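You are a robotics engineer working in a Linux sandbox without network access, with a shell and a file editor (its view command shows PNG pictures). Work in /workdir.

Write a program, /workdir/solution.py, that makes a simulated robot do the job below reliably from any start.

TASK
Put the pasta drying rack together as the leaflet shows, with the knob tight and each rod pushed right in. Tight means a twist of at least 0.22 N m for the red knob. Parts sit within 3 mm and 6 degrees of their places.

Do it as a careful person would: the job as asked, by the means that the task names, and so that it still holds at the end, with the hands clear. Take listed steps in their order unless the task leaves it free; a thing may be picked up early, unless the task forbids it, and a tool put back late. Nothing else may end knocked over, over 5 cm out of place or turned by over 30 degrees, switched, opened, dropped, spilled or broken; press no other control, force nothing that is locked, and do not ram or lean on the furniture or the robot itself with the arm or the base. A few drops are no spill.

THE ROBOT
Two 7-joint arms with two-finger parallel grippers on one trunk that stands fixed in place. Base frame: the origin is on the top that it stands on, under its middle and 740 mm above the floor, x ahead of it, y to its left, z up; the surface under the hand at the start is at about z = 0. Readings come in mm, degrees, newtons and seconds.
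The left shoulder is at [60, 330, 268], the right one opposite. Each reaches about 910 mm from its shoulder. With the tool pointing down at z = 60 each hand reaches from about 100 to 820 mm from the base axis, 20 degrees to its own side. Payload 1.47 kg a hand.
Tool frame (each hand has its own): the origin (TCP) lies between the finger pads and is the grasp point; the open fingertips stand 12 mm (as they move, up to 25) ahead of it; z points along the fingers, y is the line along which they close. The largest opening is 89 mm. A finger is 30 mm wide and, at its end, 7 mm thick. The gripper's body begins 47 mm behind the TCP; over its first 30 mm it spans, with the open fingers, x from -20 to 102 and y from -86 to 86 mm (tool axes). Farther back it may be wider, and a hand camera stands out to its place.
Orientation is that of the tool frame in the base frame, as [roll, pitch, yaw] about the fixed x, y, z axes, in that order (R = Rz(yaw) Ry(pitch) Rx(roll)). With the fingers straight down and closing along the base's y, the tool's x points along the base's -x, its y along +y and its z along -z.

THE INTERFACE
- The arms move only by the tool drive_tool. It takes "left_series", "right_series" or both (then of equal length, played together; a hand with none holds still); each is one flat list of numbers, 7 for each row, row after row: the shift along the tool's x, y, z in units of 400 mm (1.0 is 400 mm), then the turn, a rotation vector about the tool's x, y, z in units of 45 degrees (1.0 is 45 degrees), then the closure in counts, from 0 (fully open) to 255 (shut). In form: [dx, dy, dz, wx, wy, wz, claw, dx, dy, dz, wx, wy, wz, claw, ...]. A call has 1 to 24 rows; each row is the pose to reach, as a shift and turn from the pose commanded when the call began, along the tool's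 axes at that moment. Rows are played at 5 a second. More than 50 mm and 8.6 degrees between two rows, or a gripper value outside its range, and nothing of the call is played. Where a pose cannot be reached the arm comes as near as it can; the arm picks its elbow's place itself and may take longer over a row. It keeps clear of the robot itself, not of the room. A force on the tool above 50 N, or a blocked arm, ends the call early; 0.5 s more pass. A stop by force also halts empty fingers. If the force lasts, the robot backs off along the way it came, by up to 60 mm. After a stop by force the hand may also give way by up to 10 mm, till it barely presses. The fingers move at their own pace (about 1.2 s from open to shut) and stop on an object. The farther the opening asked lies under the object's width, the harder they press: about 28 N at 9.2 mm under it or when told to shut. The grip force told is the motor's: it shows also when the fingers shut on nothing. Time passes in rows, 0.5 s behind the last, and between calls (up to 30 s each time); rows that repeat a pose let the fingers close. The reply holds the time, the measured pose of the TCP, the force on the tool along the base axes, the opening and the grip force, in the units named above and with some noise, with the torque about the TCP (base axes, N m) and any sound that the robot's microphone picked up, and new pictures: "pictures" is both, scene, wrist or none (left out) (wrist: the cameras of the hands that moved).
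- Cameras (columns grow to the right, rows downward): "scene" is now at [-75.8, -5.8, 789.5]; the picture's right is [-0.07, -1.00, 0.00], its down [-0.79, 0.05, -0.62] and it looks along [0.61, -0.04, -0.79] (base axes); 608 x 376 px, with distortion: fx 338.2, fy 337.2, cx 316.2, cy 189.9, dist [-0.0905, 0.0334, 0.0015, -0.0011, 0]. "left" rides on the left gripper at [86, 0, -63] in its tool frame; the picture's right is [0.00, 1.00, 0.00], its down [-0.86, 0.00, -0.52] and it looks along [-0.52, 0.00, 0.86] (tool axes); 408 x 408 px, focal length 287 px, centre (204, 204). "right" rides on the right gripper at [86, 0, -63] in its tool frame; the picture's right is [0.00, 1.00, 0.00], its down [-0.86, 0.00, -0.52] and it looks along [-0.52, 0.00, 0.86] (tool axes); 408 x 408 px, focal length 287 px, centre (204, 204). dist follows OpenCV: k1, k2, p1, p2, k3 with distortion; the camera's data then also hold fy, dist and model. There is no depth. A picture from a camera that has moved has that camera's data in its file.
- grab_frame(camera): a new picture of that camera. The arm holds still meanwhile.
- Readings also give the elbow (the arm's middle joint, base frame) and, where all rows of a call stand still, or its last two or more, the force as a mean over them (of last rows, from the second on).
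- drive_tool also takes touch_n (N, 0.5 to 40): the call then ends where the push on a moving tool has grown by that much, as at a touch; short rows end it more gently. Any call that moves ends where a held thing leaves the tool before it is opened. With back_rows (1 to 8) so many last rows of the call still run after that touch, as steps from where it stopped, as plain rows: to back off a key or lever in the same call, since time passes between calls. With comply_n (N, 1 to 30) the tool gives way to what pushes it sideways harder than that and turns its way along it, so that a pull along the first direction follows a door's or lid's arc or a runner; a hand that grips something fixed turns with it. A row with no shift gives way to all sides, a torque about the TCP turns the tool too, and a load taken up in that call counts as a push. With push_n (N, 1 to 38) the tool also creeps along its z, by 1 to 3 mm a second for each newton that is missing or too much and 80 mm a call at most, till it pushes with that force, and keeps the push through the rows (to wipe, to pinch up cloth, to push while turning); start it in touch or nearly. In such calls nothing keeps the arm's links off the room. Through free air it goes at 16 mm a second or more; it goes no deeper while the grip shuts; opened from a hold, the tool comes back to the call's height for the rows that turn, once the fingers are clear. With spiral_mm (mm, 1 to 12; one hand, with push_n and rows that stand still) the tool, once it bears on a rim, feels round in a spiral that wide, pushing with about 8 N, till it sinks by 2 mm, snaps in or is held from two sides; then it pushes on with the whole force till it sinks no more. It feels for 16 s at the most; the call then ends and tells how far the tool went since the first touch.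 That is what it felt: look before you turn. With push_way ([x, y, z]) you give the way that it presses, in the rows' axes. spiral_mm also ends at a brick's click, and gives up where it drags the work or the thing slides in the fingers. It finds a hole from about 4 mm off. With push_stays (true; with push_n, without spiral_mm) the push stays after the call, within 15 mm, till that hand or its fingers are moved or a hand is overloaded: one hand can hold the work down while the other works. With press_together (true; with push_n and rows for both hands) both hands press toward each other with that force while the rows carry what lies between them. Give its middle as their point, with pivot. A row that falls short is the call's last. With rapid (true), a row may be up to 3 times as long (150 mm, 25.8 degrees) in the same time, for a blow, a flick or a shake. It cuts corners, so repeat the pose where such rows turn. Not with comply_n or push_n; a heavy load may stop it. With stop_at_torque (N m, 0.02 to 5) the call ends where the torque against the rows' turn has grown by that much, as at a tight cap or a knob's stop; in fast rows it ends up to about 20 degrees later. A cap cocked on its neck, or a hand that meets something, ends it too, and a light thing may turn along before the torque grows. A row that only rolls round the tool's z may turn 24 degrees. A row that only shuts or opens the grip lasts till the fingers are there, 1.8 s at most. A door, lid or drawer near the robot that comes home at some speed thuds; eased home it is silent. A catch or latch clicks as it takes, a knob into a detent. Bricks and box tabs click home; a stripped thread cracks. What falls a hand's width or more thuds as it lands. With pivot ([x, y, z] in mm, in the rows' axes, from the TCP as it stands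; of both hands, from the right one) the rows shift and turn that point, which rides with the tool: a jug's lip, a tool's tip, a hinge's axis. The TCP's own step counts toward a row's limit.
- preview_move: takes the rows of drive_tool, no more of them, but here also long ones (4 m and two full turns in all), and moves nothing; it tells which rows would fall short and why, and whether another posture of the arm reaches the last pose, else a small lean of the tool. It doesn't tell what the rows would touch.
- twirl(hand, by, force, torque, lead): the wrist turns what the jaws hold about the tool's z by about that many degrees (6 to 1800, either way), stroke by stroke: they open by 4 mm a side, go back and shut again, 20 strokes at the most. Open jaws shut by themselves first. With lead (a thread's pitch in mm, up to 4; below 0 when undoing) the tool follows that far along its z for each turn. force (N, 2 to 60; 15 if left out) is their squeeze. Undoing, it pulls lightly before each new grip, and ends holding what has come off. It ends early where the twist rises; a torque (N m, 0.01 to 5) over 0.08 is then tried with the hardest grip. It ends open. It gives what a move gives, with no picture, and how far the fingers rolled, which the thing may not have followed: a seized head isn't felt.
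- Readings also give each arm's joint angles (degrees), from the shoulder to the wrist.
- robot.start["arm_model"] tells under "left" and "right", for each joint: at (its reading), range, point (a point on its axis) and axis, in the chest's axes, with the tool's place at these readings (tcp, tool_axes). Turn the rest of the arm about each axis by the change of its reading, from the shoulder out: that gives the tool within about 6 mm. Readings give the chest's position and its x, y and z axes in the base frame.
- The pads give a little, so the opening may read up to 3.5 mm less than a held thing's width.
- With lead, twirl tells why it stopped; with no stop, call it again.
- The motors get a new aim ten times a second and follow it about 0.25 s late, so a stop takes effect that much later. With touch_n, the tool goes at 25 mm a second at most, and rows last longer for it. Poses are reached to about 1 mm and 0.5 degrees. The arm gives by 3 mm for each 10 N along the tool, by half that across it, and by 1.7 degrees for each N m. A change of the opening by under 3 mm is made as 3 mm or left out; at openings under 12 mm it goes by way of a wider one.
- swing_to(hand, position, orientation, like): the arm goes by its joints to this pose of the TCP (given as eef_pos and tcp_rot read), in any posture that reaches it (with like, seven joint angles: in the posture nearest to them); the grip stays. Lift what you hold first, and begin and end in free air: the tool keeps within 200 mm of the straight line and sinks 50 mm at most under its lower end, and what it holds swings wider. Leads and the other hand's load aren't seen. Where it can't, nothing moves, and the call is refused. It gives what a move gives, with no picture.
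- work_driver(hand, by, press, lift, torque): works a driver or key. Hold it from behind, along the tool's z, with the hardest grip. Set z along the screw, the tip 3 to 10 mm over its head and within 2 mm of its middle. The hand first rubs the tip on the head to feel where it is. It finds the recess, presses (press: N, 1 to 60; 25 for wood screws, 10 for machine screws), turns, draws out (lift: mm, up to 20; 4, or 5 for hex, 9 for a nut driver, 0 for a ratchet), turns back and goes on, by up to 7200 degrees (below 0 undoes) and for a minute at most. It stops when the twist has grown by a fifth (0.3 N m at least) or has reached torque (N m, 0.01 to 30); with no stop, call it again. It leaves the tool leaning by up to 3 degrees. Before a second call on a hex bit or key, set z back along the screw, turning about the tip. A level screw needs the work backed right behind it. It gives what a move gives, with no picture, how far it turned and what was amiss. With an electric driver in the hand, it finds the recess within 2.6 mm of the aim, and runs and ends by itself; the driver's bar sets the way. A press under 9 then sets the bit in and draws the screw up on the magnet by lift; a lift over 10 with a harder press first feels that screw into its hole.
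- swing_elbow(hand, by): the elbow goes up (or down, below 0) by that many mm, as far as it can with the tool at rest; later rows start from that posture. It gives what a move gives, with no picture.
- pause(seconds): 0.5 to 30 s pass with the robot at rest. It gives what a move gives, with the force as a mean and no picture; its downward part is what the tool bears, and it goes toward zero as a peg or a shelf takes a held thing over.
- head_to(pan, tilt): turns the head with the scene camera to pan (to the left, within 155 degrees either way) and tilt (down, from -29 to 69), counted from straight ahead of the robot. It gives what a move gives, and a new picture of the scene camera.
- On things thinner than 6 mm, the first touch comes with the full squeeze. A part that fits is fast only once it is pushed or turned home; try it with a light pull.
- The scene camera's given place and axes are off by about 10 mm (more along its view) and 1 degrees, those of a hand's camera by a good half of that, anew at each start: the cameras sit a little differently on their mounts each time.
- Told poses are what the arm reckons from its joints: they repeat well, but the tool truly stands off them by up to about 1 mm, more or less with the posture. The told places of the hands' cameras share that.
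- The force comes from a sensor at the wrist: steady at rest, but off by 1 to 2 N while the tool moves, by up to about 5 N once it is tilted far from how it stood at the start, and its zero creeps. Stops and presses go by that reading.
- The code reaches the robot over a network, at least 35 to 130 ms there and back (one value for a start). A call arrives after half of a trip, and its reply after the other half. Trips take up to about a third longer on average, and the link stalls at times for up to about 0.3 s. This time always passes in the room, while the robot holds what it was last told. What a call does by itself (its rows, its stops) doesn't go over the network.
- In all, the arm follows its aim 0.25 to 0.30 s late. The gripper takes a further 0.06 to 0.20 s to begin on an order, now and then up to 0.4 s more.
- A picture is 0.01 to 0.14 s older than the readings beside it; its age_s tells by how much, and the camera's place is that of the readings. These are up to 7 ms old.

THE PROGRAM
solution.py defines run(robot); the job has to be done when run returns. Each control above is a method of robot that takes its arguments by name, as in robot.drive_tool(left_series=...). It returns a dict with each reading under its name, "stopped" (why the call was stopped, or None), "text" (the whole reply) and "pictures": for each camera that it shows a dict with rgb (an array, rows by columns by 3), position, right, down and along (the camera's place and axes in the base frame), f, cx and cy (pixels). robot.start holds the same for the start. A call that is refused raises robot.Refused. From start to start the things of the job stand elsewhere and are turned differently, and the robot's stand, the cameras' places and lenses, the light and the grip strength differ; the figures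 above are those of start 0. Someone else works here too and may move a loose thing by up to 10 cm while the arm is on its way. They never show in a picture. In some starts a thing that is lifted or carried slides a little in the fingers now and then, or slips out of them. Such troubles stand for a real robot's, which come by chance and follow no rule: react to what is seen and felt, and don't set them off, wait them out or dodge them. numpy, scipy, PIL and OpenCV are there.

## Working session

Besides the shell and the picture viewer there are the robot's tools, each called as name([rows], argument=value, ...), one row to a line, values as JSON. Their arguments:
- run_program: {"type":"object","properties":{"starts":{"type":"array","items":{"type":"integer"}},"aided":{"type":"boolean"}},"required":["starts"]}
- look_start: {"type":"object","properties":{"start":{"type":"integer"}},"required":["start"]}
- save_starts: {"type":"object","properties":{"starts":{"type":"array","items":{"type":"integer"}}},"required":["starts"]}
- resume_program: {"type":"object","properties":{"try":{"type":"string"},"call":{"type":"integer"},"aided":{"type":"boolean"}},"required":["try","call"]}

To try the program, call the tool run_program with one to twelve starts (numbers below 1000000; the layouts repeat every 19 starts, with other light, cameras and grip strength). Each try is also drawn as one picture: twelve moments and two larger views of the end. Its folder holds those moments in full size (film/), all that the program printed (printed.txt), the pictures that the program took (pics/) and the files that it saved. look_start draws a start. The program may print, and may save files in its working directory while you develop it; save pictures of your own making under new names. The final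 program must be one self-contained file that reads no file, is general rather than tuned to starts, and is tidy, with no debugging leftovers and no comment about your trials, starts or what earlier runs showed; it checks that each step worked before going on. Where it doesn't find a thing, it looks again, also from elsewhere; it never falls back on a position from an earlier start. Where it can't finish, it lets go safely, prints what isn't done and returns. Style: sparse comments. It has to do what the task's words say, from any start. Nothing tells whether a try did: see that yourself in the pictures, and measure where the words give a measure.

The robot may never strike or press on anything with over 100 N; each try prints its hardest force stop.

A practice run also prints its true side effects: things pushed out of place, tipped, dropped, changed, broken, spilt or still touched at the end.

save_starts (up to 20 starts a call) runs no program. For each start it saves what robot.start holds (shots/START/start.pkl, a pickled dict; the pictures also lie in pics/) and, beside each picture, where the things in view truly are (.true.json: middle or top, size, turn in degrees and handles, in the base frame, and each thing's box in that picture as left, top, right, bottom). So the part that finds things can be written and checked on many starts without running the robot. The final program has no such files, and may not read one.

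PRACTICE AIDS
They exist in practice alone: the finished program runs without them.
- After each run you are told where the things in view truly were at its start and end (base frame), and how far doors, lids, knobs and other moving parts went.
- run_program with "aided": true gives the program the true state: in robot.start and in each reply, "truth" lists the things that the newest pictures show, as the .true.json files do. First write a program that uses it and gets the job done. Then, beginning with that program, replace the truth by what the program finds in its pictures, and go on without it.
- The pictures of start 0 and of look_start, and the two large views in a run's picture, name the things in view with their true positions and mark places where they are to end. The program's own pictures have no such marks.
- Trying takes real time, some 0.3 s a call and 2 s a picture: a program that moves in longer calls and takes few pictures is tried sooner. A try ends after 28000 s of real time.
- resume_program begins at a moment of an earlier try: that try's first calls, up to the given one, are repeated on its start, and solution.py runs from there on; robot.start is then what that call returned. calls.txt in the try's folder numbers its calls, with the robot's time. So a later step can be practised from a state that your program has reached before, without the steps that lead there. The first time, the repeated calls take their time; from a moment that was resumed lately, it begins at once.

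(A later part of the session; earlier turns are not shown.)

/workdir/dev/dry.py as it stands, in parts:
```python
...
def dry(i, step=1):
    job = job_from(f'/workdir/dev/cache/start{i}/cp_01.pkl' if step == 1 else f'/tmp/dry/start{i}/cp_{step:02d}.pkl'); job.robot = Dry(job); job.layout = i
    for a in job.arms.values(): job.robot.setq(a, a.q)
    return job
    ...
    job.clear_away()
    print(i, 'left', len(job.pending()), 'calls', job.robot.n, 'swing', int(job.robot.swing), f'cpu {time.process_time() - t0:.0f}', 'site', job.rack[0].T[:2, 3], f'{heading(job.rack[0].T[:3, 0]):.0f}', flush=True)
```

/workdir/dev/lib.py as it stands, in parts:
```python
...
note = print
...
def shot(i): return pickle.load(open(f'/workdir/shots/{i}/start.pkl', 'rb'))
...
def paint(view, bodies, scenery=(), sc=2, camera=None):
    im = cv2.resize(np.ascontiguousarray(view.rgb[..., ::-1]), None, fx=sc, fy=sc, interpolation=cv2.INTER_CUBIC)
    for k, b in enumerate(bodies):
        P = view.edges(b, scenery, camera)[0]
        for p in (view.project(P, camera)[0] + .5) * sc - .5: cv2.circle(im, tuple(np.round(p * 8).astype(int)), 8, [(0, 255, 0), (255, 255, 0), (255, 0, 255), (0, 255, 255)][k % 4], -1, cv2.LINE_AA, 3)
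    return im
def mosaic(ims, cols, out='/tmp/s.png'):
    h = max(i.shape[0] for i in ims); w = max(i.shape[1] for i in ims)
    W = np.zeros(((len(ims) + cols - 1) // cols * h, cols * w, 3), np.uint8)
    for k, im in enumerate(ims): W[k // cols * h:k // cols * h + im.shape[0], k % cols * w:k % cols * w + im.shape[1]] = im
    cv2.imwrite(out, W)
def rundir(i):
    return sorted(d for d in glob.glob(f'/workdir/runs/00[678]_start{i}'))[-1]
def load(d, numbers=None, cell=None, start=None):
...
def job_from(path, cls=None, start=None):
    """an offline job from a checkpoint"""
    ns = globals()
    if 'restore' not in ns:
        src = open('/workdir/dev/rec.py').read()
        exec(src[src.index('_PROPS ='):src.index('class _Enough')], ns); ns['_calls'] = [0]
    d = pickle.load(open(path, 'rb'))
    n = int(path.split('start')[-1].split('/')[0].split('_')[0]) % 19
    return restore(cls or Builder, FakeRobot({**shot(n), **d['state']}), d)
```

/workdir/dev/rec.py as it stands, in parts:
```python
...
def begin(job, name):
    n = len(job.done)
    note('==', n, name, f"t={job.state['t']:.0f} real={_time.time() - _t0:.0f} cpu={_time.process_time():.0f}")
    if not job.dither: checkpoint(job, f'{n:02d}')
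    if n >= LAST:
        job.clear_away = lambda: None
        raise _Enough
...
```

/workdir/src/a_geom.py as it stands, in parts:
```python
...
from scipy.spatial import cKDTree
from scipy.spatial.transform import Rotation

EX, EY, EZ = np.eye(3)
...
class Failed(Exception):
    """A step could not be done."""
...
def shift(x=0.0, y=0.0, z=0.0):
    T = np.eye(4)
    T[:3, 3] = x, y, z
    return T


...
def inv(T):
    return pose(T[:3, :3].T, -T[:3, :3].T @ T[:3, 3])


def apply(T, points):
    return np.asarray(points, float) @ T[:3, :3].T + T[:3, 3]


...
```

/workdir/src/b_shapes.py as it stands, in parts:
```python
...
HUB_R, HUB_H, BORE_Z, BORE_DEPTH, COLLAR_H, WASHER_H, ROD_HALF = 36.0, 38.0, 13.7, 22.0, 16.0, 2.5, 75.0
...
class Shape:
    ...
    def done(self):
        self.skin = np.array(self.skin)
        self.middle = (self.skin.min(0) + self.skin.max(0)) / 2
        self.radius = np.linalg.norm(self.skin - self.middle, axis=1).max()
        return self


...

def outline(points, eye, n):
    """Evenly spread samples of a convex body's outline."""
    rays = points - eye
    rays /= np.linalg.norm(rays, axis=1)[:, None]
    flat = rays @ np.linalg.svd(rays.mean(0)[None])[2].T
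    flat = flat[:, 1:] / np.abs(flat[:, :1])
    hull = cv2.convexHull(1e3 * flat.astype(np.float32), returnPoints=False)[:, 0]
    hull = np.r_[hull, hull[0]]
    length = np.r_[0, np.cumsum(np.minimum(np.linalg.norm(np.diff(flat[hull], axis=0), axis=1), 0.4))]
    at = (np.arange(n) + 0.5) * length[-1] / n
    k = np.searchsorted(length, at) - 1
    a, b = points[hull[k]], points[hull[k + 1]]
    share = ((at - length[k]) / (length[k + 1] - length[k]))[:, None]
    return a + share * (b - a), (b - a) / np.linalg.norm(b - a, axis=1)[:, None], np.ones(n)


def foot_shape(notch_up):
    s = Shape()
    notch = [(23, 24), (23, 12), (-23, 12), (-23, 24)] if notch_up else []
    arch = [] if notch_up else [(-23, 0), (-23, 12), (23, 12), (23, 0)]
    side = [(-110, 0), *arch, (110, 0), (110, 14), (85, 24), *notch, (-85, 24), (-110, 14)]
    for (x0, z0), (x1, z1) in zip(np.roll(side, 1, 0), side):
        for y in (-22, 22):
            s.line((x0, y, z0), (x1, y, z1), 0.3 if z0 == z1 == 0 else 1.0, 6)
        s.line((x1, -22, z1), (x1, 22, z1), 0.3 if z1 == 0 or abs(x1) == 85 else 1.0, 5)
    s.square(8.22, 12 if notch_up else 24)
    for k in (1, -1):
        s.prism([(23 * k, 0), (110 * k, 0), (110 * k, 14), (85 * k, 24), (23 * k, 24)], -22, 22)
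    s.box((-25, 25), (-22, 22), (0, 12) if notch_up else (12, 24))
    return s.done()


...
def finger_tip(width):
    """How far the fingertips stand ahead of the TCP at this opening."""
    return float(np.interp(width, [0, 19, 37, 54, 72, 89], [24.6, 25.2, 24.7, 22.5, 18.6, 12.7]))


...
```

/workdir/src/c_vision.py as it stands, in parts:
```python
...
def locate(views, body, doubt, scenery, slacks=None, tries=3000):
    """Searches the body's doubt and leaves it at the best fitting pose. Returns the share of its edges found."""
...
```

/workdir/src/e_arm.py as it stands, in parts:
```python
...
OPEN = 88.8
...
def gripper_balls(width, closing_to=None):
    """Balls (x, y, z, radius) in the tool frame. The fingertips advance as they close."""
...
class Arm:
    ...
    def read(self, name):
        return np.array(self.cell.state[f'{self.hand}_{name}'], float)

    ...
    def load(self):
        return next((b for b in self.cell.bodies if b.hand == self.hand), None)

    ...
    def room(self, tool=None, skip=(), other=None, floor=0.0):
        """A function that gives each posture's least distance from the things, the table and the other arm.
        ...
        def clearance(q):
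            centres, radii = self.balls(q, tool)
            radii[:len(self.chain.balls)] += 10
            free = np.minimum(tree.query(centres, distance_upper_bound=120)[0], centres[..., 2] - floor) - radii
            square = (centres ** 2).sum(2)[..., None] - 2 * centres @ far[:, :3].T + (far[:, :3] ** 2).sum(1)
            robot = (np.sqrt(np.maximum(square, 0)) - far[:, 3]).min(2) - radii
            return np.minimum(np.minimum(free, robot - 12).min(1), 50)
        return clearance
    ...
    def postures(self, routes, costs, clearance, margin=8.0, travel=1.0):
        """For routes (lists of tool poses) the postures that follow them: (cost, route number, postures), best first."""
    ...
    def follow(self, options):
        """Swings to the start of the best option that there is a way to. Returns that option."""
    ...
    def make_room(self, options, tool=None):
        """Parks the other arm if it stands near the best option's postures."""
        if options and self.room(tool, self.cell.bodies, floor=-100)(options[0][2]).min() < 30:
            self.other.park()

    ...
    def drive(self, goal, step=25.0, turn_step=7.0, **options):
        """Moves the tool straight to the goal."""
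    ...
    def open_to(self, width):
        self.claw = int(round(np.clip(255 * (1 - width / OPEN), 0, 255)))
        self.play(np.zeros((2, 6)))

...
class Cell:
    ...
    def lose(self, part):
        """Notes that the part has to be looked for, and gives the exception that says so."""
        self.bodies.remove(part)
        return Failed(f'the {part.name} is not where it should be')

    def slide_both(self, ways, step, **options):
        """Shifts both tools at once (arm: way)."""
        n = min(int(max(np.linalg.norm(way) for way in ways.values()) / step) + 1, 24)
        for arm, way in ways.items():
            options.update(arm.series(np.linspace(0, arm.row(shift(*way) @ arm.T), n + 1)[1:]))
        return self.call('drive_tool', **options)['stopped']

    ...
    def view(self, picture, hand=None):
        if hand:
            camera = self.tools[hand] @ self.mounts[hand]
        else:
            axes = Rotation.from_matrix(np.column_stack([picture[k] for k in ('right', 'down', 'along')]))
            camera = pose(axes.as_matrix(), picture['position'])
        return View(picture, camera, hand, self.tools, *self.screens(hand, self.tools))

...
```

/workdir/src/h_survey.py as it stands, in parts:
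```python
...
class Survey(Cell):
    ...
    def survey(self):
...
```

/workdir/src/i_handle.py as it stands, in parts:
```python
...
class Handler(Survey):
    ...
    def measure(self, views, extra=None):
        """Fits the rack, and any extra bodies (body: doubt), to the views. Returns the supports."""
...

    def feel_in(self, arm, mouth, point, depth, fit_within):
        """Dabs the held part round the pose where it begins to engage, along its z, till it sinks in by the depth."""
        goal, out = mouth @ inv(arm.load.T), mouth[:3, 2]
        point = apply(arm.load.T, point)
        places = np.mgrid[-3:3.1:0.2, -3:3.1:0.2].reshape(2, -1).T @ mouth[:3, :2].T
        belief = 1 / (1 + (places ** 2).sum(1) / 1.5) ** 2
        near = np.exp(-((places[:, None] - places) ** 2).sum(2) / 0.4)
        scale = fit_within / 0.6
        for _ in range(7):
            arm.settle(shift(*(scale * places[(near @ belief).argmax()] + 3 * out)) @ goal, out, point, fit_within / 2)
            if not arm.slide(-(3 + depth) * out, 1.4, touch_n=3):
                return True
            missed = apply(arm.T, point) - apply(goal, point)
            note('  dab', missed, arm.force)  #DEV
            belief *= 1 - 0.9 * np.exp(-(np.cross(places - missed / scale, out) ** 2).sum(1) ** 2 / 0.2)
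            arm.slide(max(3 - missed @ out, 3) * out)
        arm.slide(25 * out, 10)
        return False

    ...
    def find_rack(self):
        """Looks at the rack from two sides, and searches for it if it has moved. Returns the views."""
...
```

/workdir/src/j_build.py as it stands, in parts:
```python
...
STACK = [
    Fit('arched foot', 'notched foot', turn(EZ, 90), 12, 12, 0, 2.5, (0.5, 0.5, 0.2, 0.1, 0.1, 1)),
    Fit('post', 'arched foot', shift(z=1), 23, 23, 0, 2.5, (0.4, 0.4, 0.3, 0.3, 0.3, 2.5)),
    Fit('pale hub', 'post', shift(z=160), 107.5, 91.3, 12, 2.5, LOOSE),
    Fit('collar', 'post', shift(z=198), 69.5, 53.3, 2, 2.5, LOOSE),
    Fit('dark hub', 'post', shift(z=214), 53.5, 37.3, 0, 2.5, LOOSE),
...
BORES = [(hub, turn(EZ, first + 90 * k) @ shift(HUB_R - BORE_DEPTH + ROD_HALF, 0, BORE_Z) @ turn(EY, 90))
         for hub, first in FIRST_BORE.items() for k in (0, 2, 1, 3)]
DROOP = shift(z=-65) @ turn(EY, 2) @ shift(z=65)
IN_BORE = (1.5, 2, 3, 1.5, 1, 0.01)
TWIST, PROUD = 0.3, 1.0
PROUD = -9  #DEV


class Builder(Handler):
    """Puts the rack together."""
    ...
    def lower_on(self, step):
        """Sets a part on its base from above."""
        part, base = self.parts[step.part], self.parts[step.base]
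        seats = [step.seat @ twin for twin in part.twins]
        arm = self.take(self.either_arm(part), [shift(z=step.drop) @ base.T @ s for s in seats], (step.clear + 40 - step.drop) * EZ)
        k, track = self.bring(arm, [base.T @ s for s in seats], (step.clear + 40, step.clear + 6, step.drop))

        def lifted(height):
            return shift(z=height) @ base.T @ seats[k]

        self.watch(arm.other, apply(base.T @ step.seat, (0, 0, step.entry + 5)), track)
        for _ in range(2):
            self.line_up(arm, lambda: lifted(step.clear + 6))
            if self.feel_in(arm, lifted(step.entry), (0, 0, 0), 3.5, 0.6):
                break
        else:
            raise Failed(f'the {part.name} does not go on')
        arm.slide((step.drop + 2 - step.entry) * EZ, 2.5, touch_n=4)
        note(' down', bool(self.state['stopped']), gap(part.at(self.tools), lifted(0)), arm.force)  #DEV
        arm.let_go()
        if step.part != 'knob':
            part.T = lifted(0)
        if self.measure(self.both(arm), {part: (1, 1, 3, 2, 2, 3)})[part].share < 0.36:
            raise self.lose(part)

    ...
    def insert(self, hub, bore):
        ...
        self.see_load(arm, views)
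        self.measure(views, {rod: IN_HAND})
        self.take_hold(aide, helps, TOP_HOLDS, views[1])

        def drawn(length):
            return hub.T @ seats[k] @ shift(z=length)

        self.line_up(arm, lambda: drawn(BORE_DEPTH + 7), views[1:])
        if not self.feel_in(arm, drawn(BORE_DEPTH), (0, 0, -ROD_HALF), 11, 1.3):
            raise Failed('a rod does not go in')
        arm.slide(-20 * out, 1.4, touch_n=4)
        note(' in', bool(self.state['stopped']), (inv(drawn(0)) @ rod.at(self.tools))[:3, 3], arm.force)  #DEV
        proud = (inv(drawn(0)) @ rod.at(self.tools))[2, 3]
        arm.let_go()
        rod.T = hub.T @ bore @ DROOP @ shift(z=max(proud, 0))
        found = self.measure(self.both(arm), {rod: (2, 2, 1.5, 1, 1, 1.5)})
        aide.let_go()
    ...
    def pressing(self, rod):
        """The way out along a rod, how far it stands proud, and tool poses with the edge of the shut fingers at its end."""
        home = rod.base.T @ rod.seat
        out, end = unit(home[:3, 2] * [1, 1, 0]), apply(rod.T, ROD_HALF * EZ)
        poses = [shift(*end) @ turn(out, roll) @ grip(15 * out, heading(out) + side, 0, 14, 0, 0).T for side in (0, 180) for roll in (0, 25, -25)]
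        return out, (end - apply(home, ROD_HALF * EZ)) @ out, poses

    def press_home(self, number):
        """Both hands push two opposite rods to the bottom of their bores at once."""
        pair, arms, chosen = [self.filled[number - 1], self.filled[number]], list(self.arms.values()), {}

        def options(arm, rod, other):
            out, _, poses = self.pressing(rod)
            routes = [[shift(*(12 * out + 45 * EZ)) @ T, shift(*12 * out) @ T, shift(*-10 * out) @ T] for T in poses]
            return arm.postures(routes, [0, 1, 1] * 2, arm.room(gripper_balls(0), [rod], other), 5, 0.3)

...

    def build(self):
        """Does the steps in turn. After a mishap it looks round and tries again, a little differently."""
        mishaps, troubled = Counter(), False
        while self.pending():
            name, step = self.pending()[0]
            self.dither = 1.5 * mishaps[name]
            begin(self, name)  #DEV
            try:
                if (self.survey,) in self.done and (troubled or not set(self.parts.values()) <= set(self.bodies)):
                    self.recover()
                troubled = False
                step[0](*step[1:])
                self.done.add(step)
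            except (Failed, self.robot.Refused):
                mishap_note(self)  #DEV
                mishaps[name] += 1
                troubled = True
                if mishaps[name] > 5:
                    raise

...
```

View /tmp/s.png

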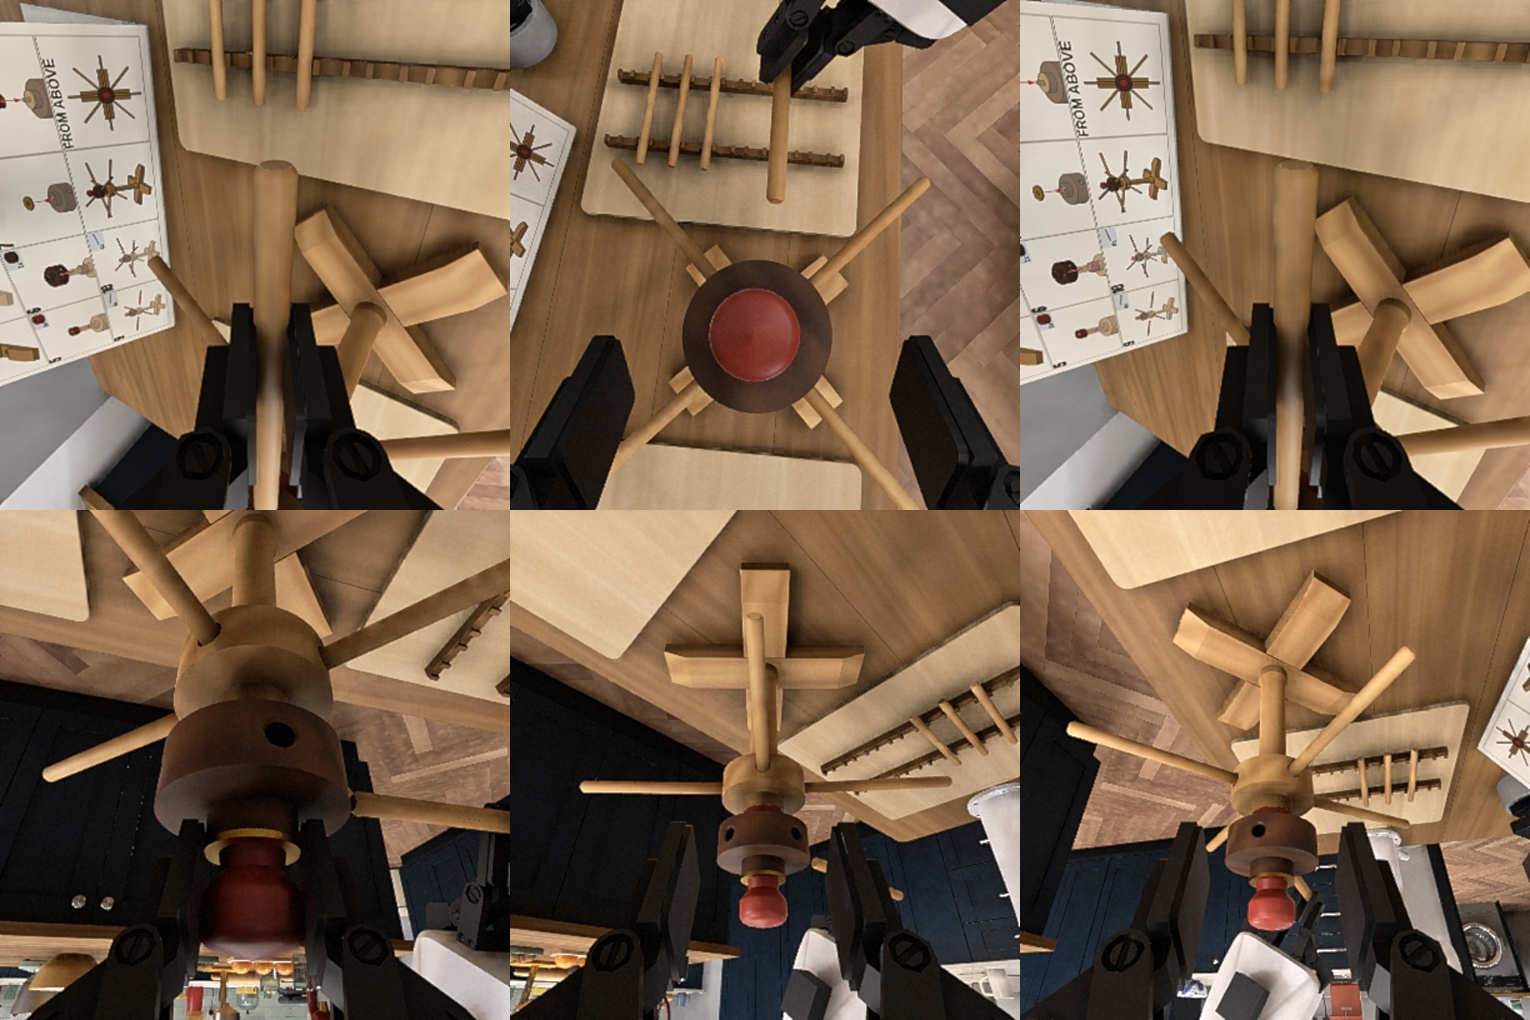

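```bash
cd /workdir; python3 - <<'E'
def sub(f, a, b, n=1):
    s = open(f).read(); assert s.count(a) >= 1, (f, a); open(f, 'w').write(s.replace(a, b))
sub('src/e_arm.py', """            square = (centres ** 2).sum(2)[..., None] - 2 * centres @ far[:, :3].T + (far[:, :3] ** 2).sum(1)
            robot = (np.sqrt(np.maximum(square, 0)) - far[:, 3]).min(2) - radii
""", """            robot = np.array([(cdist(c, far[:, :3]) - far[:, 3]).min(1) for c in centres]) - radii
""")
sub('src/a_geom.py', "from scipy.spatial.transform", "from scipy.spatial.distance import cdist\nfrom scipy.spatial.transform")
sub('dev/rec.py', "cpu={_time.process_time():.0f}\")", "cpu={_time.process_time():.0f} rss={__import__('resource').getrusage(0).ru_maxrss >> 10}\")")
E
cd dev; cat > t_rods.py <<'E'
from lib import *
import lib
def restore_view(job, d, n):
    r = pickle.load(open(f'{d}/v{n:03d}.pkl', 'rb')); job.state.update(r['state']); job.mounts = r['mounts']
    v = job.view(r['picture'], r['hand']); v.rec = r; return v
src = open('/workdir/src/b_shapes.py').read()
lib.note = lambda *a: None
for power in (1.0, 0.8, 0.7):
    o = src[src.index('def outline'):src.index('def foot_shape')].replace('axis=1), 0.4))', f'axis=1), 0.4) ** {power})')
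    exec(o, vars(lib))
    for d, cp, ns in (('034_start9', 22, (184, 185)), ('034_start9', 22, (180, 181)), ('034_start13', 22, (196, 197)), ('034_start13', 22, (198, 199)), ('034_start13', 22, (202, 203)), ('034_start13', 22, (208, 209))):
        d = '/workdir/runs/' + d; job = job_from(f'{d}/cp_{cp}.pkl'); vs = [restore_view(job, d, n) for n in ns]
        for rod in job.rods: rod.place = rod.seat
        job.measure(vs)
        sc = [locate(vs, rod, (1.5, 3.5, 3, 2.5, 1, 0.01), job.bodies, [(0.5, 0.1)] * 2, 1000) for rod in job.filled.values()]
        f = job.measure(vs, dict.fromkeys(job.rods, (1.5, 3.5, 3, 2.5, 1, 0.01)))
        print(power, ns, np.array([(inv(r.seat) @ r.place)[2, 3] for r in job.filled.values()]), np.array([f[r].share for r in job.filled.values()]))
        if power == 0.8 and ns[0] == 208: mosaic([paint(v, job.rods, job.bodies, 2) for v in vs], 2)
E
OMP_NUM_THREADS=1 python3 t_rods.py
```

```text
1.0 (184, 185) [0.71 0.92 1.44 0.33 1.36 1.55 0.59 1.15] [0.63 0.72 0.73 0.78 0.79 0.84 0.76 0.73]
1.0 (180, 181) [0.75 1.58 1.45 0.48 1.53 0.99 1.16 0.9 ] [0.68 0.73 0.77 0.8  0.78 0.83 0.77 0.72]
1.0 (196, 197) [-0.21  1.   -0.44  0.55  0.83  0.84  1.03  0.45] [0.8  0.71 0.75 0.77 0.75 0.78 0.78 0.85]
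1.0 (198, 199) [-0.11  0.89 -0.3   0.54  0.69  1.    0.94  0.52] [0.8  0.74 0.76 0.77 0.76 0.78 0.77 0.85]
1.0 (202, 203) [ 0.08  0.88  0.03 -1.9   1.11  1.18  0.91  0.45] [0.82 0.74 0.78 0.73 0.8  0.79 0.83 0.86]
1.0 (208, 209) [0.44 0.92 0.51 0.62 1.22 0.94 1.15 0.5 ] [0.66 0.64 0.7  0.82 0.74 0.74 0.77 0.87]
0.8 (184, 185) [0.75 1.02 1.43 0.35 1.29 1.54 0.65 1.28] [0.64 0.71 0.73 0.76 0.81 0.86 0.78 0.74]
0.8 (180, 181) [0.82 1.54 1.46 0.41 1.49 0.94 1.13 0.74] [0.69 0.73 0.76 0.79 0.78 0.84 0.78 0.76]
0.8 (196, 197) [-0.16  0.99 -0.32  0.62  0.9   0.89  1.03  0.49] [0.81 0.71 0.73 0.77 0.77 0.78 0.78 0.85]
0.8 (198, 199) [-0.07  0.9  -0.32  0.62  0.77  1.01  0.96  0.57] [0.81 0.75 0.74 0.77 0.77 0.78 0.78 0.85]
0.8 (202, 203) [0.28 0.77 0.04 0.68 1.17 1.08 0.91 0.49] [0.81 0.75 0.77 0.77 0.81 0.77 0.81 0.87]
0.8 (208, 209) [ 0.82  0.78 -5.11  0.72  1.15  0.91  1.1   0.55] [0.67 0.64 0.77 0.81 0.75 0.72 0.77 0.85]
0.7 (184, 185) [0.79 1.07 1.43 0.29 1.29 1.59 0.67 1.32] [0.62 0.71 0.73 0.73 0.8  0.87 0.79 0.76]
0.7 (180, 181) [0.83 1.54 1.42 0.42 1.53 0.94 1.18 0.74] [0.71 0.75 0.76 0.78 0.78 0.85 0.79 0.75]
0.7 (196, 197) [-0.18  1.   -0.17 -1.81  0.9   0.88  1.04  0.6 ] [0.8  0.71 0.76 0.7  0.77 0.78 0.79 0.86]
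0.7 (198, 199) [-0.11  0.9  -0.26  0.59  0.74  1.04  0.93  0.69] [0.8  0.75 0.77 0.75 0.78 0.79 0.8  0.86]
0.7 (202, 203) [ 0.34  0.89  0.03 -1.99  1.21  1.09  0.89  0.52] [0.81 0.74 0.76 0.68 0.82 0.77 0.83 0.87]
0.7 (208, 209) [ 0.89  0.76 -5.14  0.7   1.09  0.93  1.1   0.52] [0.66 0.65 0.78 0.83 0.76 0.73 0.79 0.85]
```

View /tmp/s.png

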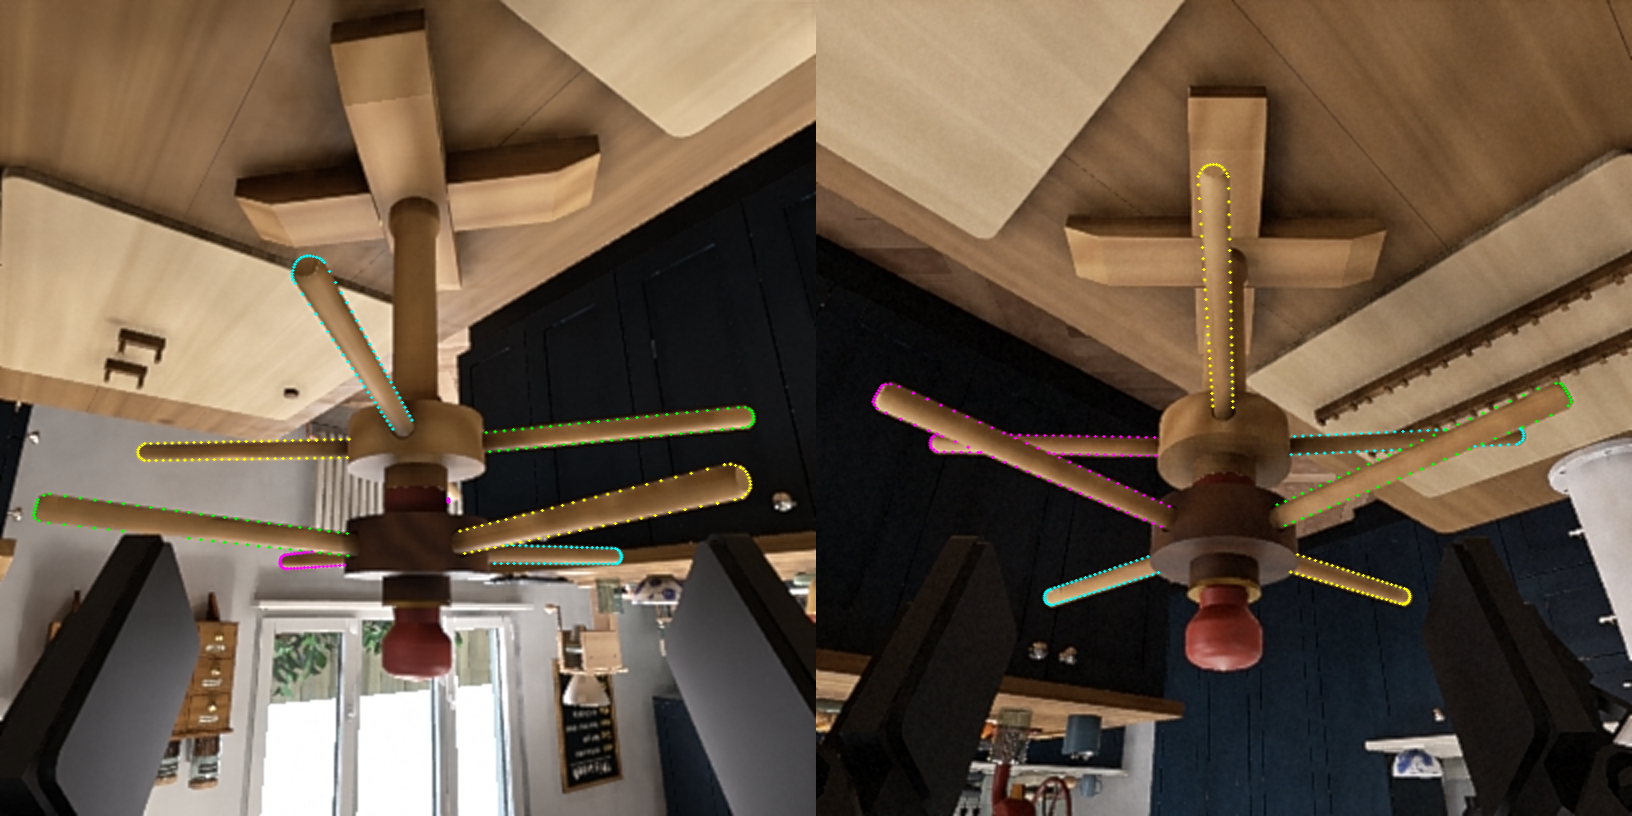

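```bash
cd /workdir; python3 - <<'E'
def sub(f, a, b, n=1):
    s = open(f).read(); assert s.count(a) >= 1, (f, a); open(f, 'w').write(s.replace(a, b))
f = 'src/j_build.py'
s = open(f).read()
a, b = s.index('    def press_home(self'), s.index('    def build(self)')
s = s[:a] + '''    def press_home(self, pair):
        """Both hands push two opposite rods to the bottom of their bores at once."""
        arms, ends, outs, ways = list(self.arms.values()), {}, {}, {}

        def options(arm, rod, other):
            out, _, poses = self.pressing(rod)
            routes = [[shift(*(12 * out + 45 * EZ)) @ T, shift(*12 * out) @ T, shift(*-10 * out) @ T] for T in poses]
            return arm.postures(routes, [0, 1, 1] * 2, arm.room(gripper_balls(0), [rod], other), 5, 0.3)

        def cost(rods):
            return sum(min((option[0] for option in options(arm, rod, [])), default=99) for arm, rod in zip(arms, rods))

        for arm, rod, other in zip(arms, min(pair, pair[::-1], key=cost), ([], None)):
            outs[arm], proud, poses = self.pressing(rod)
            ways[arm] = -(18 + proud) * outs[arm]
            arm.open_to(0)
            choices = options(arm, rod, other)
            if other is not None:
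                arm.make_room(choices)
            ends[arm] = shift(*8 * outs[arm]) @ poses[arm.follow(choices)[1]]
        if any(arm.drive(ends[arm], 5, touch_n=4) for arm in arms):
            raise Failed('the way to the end of a rod is blocked')
        stopped = self.slide_both(ways, 1.4, touch_n=6)
        span = sum(apply(arm.T, (0, 0, finger_tip(0) - 14)) @ outs[arm] for arm in arms)
        note(f' pressed {bool(stopped)} span {span:.1f}', [a.force for a in arms])  #DEV
        self.slide_both({arm: 12 * out for arm, out in outs.items()}, 3)
        self.slide_both({arm: 45 * EZ for arm in arms}, 15)
        for arm in arms:
            arm.open_to(OPEN)
        if not stopped or span > 2 * (HUB_R - BORE_DEPTH + 2 * ROD_HALF + 15) + 5:
            raise Failed('two rods do not go right in')

    def see_rods(self):
        """Measures the rack and its rods. One that is gone from its bore has to be put in again."""
        views = self.find_rack()
        for number, rod in self.filled.items():
            if locate(views, rod, IN_BORE, self.bodies, [(0.5, 0.1)] * len(views), 1000) < 0.4:
                rod.place, rod.base, rod.seat = rod.T, None, None
                self.done.remove((self.fit_rod, number))
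                del self.filled[number]
                raise self.lose(rod)
        self.measure(views, dict.fromkeys(self.rods, IN_BORE))
        note(' final', np.array([self.pressing(rod)[1] for rod in self.filled.values()]))  #DEV

    def inspect(self):
        self.see_rods()
        for k in range(0, len(BORES), 2):
            pair = self.filled[k], self.filled[k + 1]
            if max(self.pressing(rod)[1] for rod in pair) > PROUD:
                self.press_home(pair)
                self.see_rods()

    def pending(self):
        """The steps that are not done, in the leaflet's order: name, and method with arguments."""
        steps = [('finding the parts', (self.survey,)), ('placing the notched foot', (self.set_foot,))]
        steps += [(f'fitting the {step.part}', (self.fit_part, k)) for k, step in enumerate(STACK)]
        steps.append(('tightening the knob', (self.tighten,)))
        steps += [(f'putting in rod {k + 1}', (self.fit_rod, k)) for k in range(len(BORES))]
        steps.append(('making sure that all rods are right in', (self.inspect,)))
        return [step for step in steps if step[1] not in self.done]

''' + s[b:]
open(f, 'w').write(s)
sub(f, "TWIST, PROUD = 0.3, 1.0\nPROUD = -9  #DEV\n", "TWIST, PROUD = 0.3, 2.2\n")
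sub(f, "IN_BORE = (1.5, 2, 3, 1.5, 1, 0.01)", "IN_BORE = (1.5, 3.5, 3, 2.5, 1, 0.01)")
sub(f, "(0, 0, 0), 3.5, 0.6)", "(0, 0, 0), 3.5, 0.6, 3)")
sub(f, "(0, 0, -ROD_HALF), 11, 1.3)", "(0, 0, -ROD_HALF), 12, 1.3, 6)")
sub(f, "mishaps[name] > 5", "mishaps[name] > 6")
sub('src/i_handle.py', "depth, fit_within):", "depth, fit_within, push):")
sub('src/i_handle.py', "* out, 1.4, touch_n=3):\n                return True", "* out, 1.4, touch_n=push):\n                return True")
sub('dev/dry.py', "cpu {time.process_time() - t0:.0f}'", "cpu {time.process_time() - t0:.0f} rss {__import__(\"resource\").getrusage(0).ru_maxrss >> 10}'")
E
cat > dev/replay.py <<'E'
"""replays the survey of a run offline: memory and time"""
from lib import *
import lib, resource
d = sys.argv[1]; n = [0]
recs = lambda k: pickle.load(open(f'{d}/v{k:03d}.pkl', 'rb'))
class R:
    class Refused(Exception): pass
    start = {**shot(int(d.split('start')[-1]) % 19), **recs(0)['state']}
    def next(s, camera):
        r = recs(n[0]); n[0] += 1; return {**r['state'], 'pictures': {camera: r['picture']}}
    def head_to(s, **k): return s.next('scene')
    def grab_frame(s, camera): return s.next(camera)
Arm.follow = lambda self, o: o[0]
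Arm.make_room = lambda *a: None
lib.note = lambda *a: print(f'{time.process_time():.0f}s {resource.getrusage(0).ru_maxrss >> 10}MB', *a)
lib.note('start'); job = Builder(R()); lib.note('built'); job.survey()
E
cd dev; OMP_NUM_THREADS=1 python3 replay.py ../runs/034_start13 | cut -c1-100; OMP_NUM_THREADS=1 python3 dry.py 5
```

```text
0s 82MB start
0s 82MB built
2s 121MB leaflet 0.92 [ 306.19 -187.55    0.16]
7s 198MB calibration [np.float64(0.78), np.float64(0.79), np.float64(0.7), np.float64(0.76), np.floa
21s 207MB slots [np.float64(0.38), np.float64(0.77), np.float64(0.81), np.float64(0.78), np.float64(
23s 233MB arched foot 0.86
27s 237MB post 0.77
30s 273MB pale hub 0.8
32s 273MB dark hub 0.85
35s 277MB collar 0.78
36s 277MB washer 0.88
36s 277MB knob 0.87
38s 277MB leaflet close 0.79 [-1.65  5.99 -0.5   0.01  0.01 -0.55]
5 left 0 calls 381 swing 8439 cpu 97 rss 128 site [523.82  18.66] 138
```

```bash
cd /workdir && ls src dev && wc -l src/*.py && df -h . && free -m
```

```text
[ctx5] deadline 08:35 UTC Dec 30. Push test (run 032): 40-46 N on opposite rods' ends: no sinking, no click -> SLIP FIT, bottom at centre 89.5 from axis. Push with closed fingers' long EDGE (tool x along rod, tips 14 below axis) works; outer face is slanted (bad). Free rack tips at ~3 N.
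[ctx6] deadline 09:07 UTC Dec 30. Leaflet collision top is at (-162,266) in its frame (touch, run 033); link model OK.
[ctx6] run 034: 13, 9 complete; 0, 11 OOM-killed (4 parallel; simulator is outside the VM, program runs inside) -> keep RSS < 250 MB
dev:
armfit.py
base.py
build.py
cache
dry.py
eng.py
leaf.pkl
lib.py
m1.py
m2.py
m3.py
m4.py
measure.py
mkcp.py
ov.py
rec.py
replay.py
sheet.py
t1.py
t2.py
t_cal.py
t_col.py
t_find.py
t_leaf.py
t_rods.py
t_row.py
t_tray.py

src:
a_geom.py
b_shapes.py
c_vision.py
d_chain.py
e_arm.py
f_parts.py
g_grasp.py
h_survey.py
i_handle.py
j_build.py
z_run.py
    90 src/a_geom.py
   282 src/b_shapes.py
   363 src/c_vision.py
    85 src/d_chain.py
   355 src/e_arm.py
    98 src/f_parts.py
    71 src/g_grasp.py
   175 src/h_survey.py
   258 src/i_handle.py
   297 src/j_build.py
    10 src/z_run.py
  2084 total
Filesystem      Size  Used Avail Use% Mounted on
/dev/vda        252G  2.3G   79G   3% /
               total        used        free      shared  buff/cache   available
Mem:            3984         317        3438          13         448        3666
Swap:              0           0           0
```

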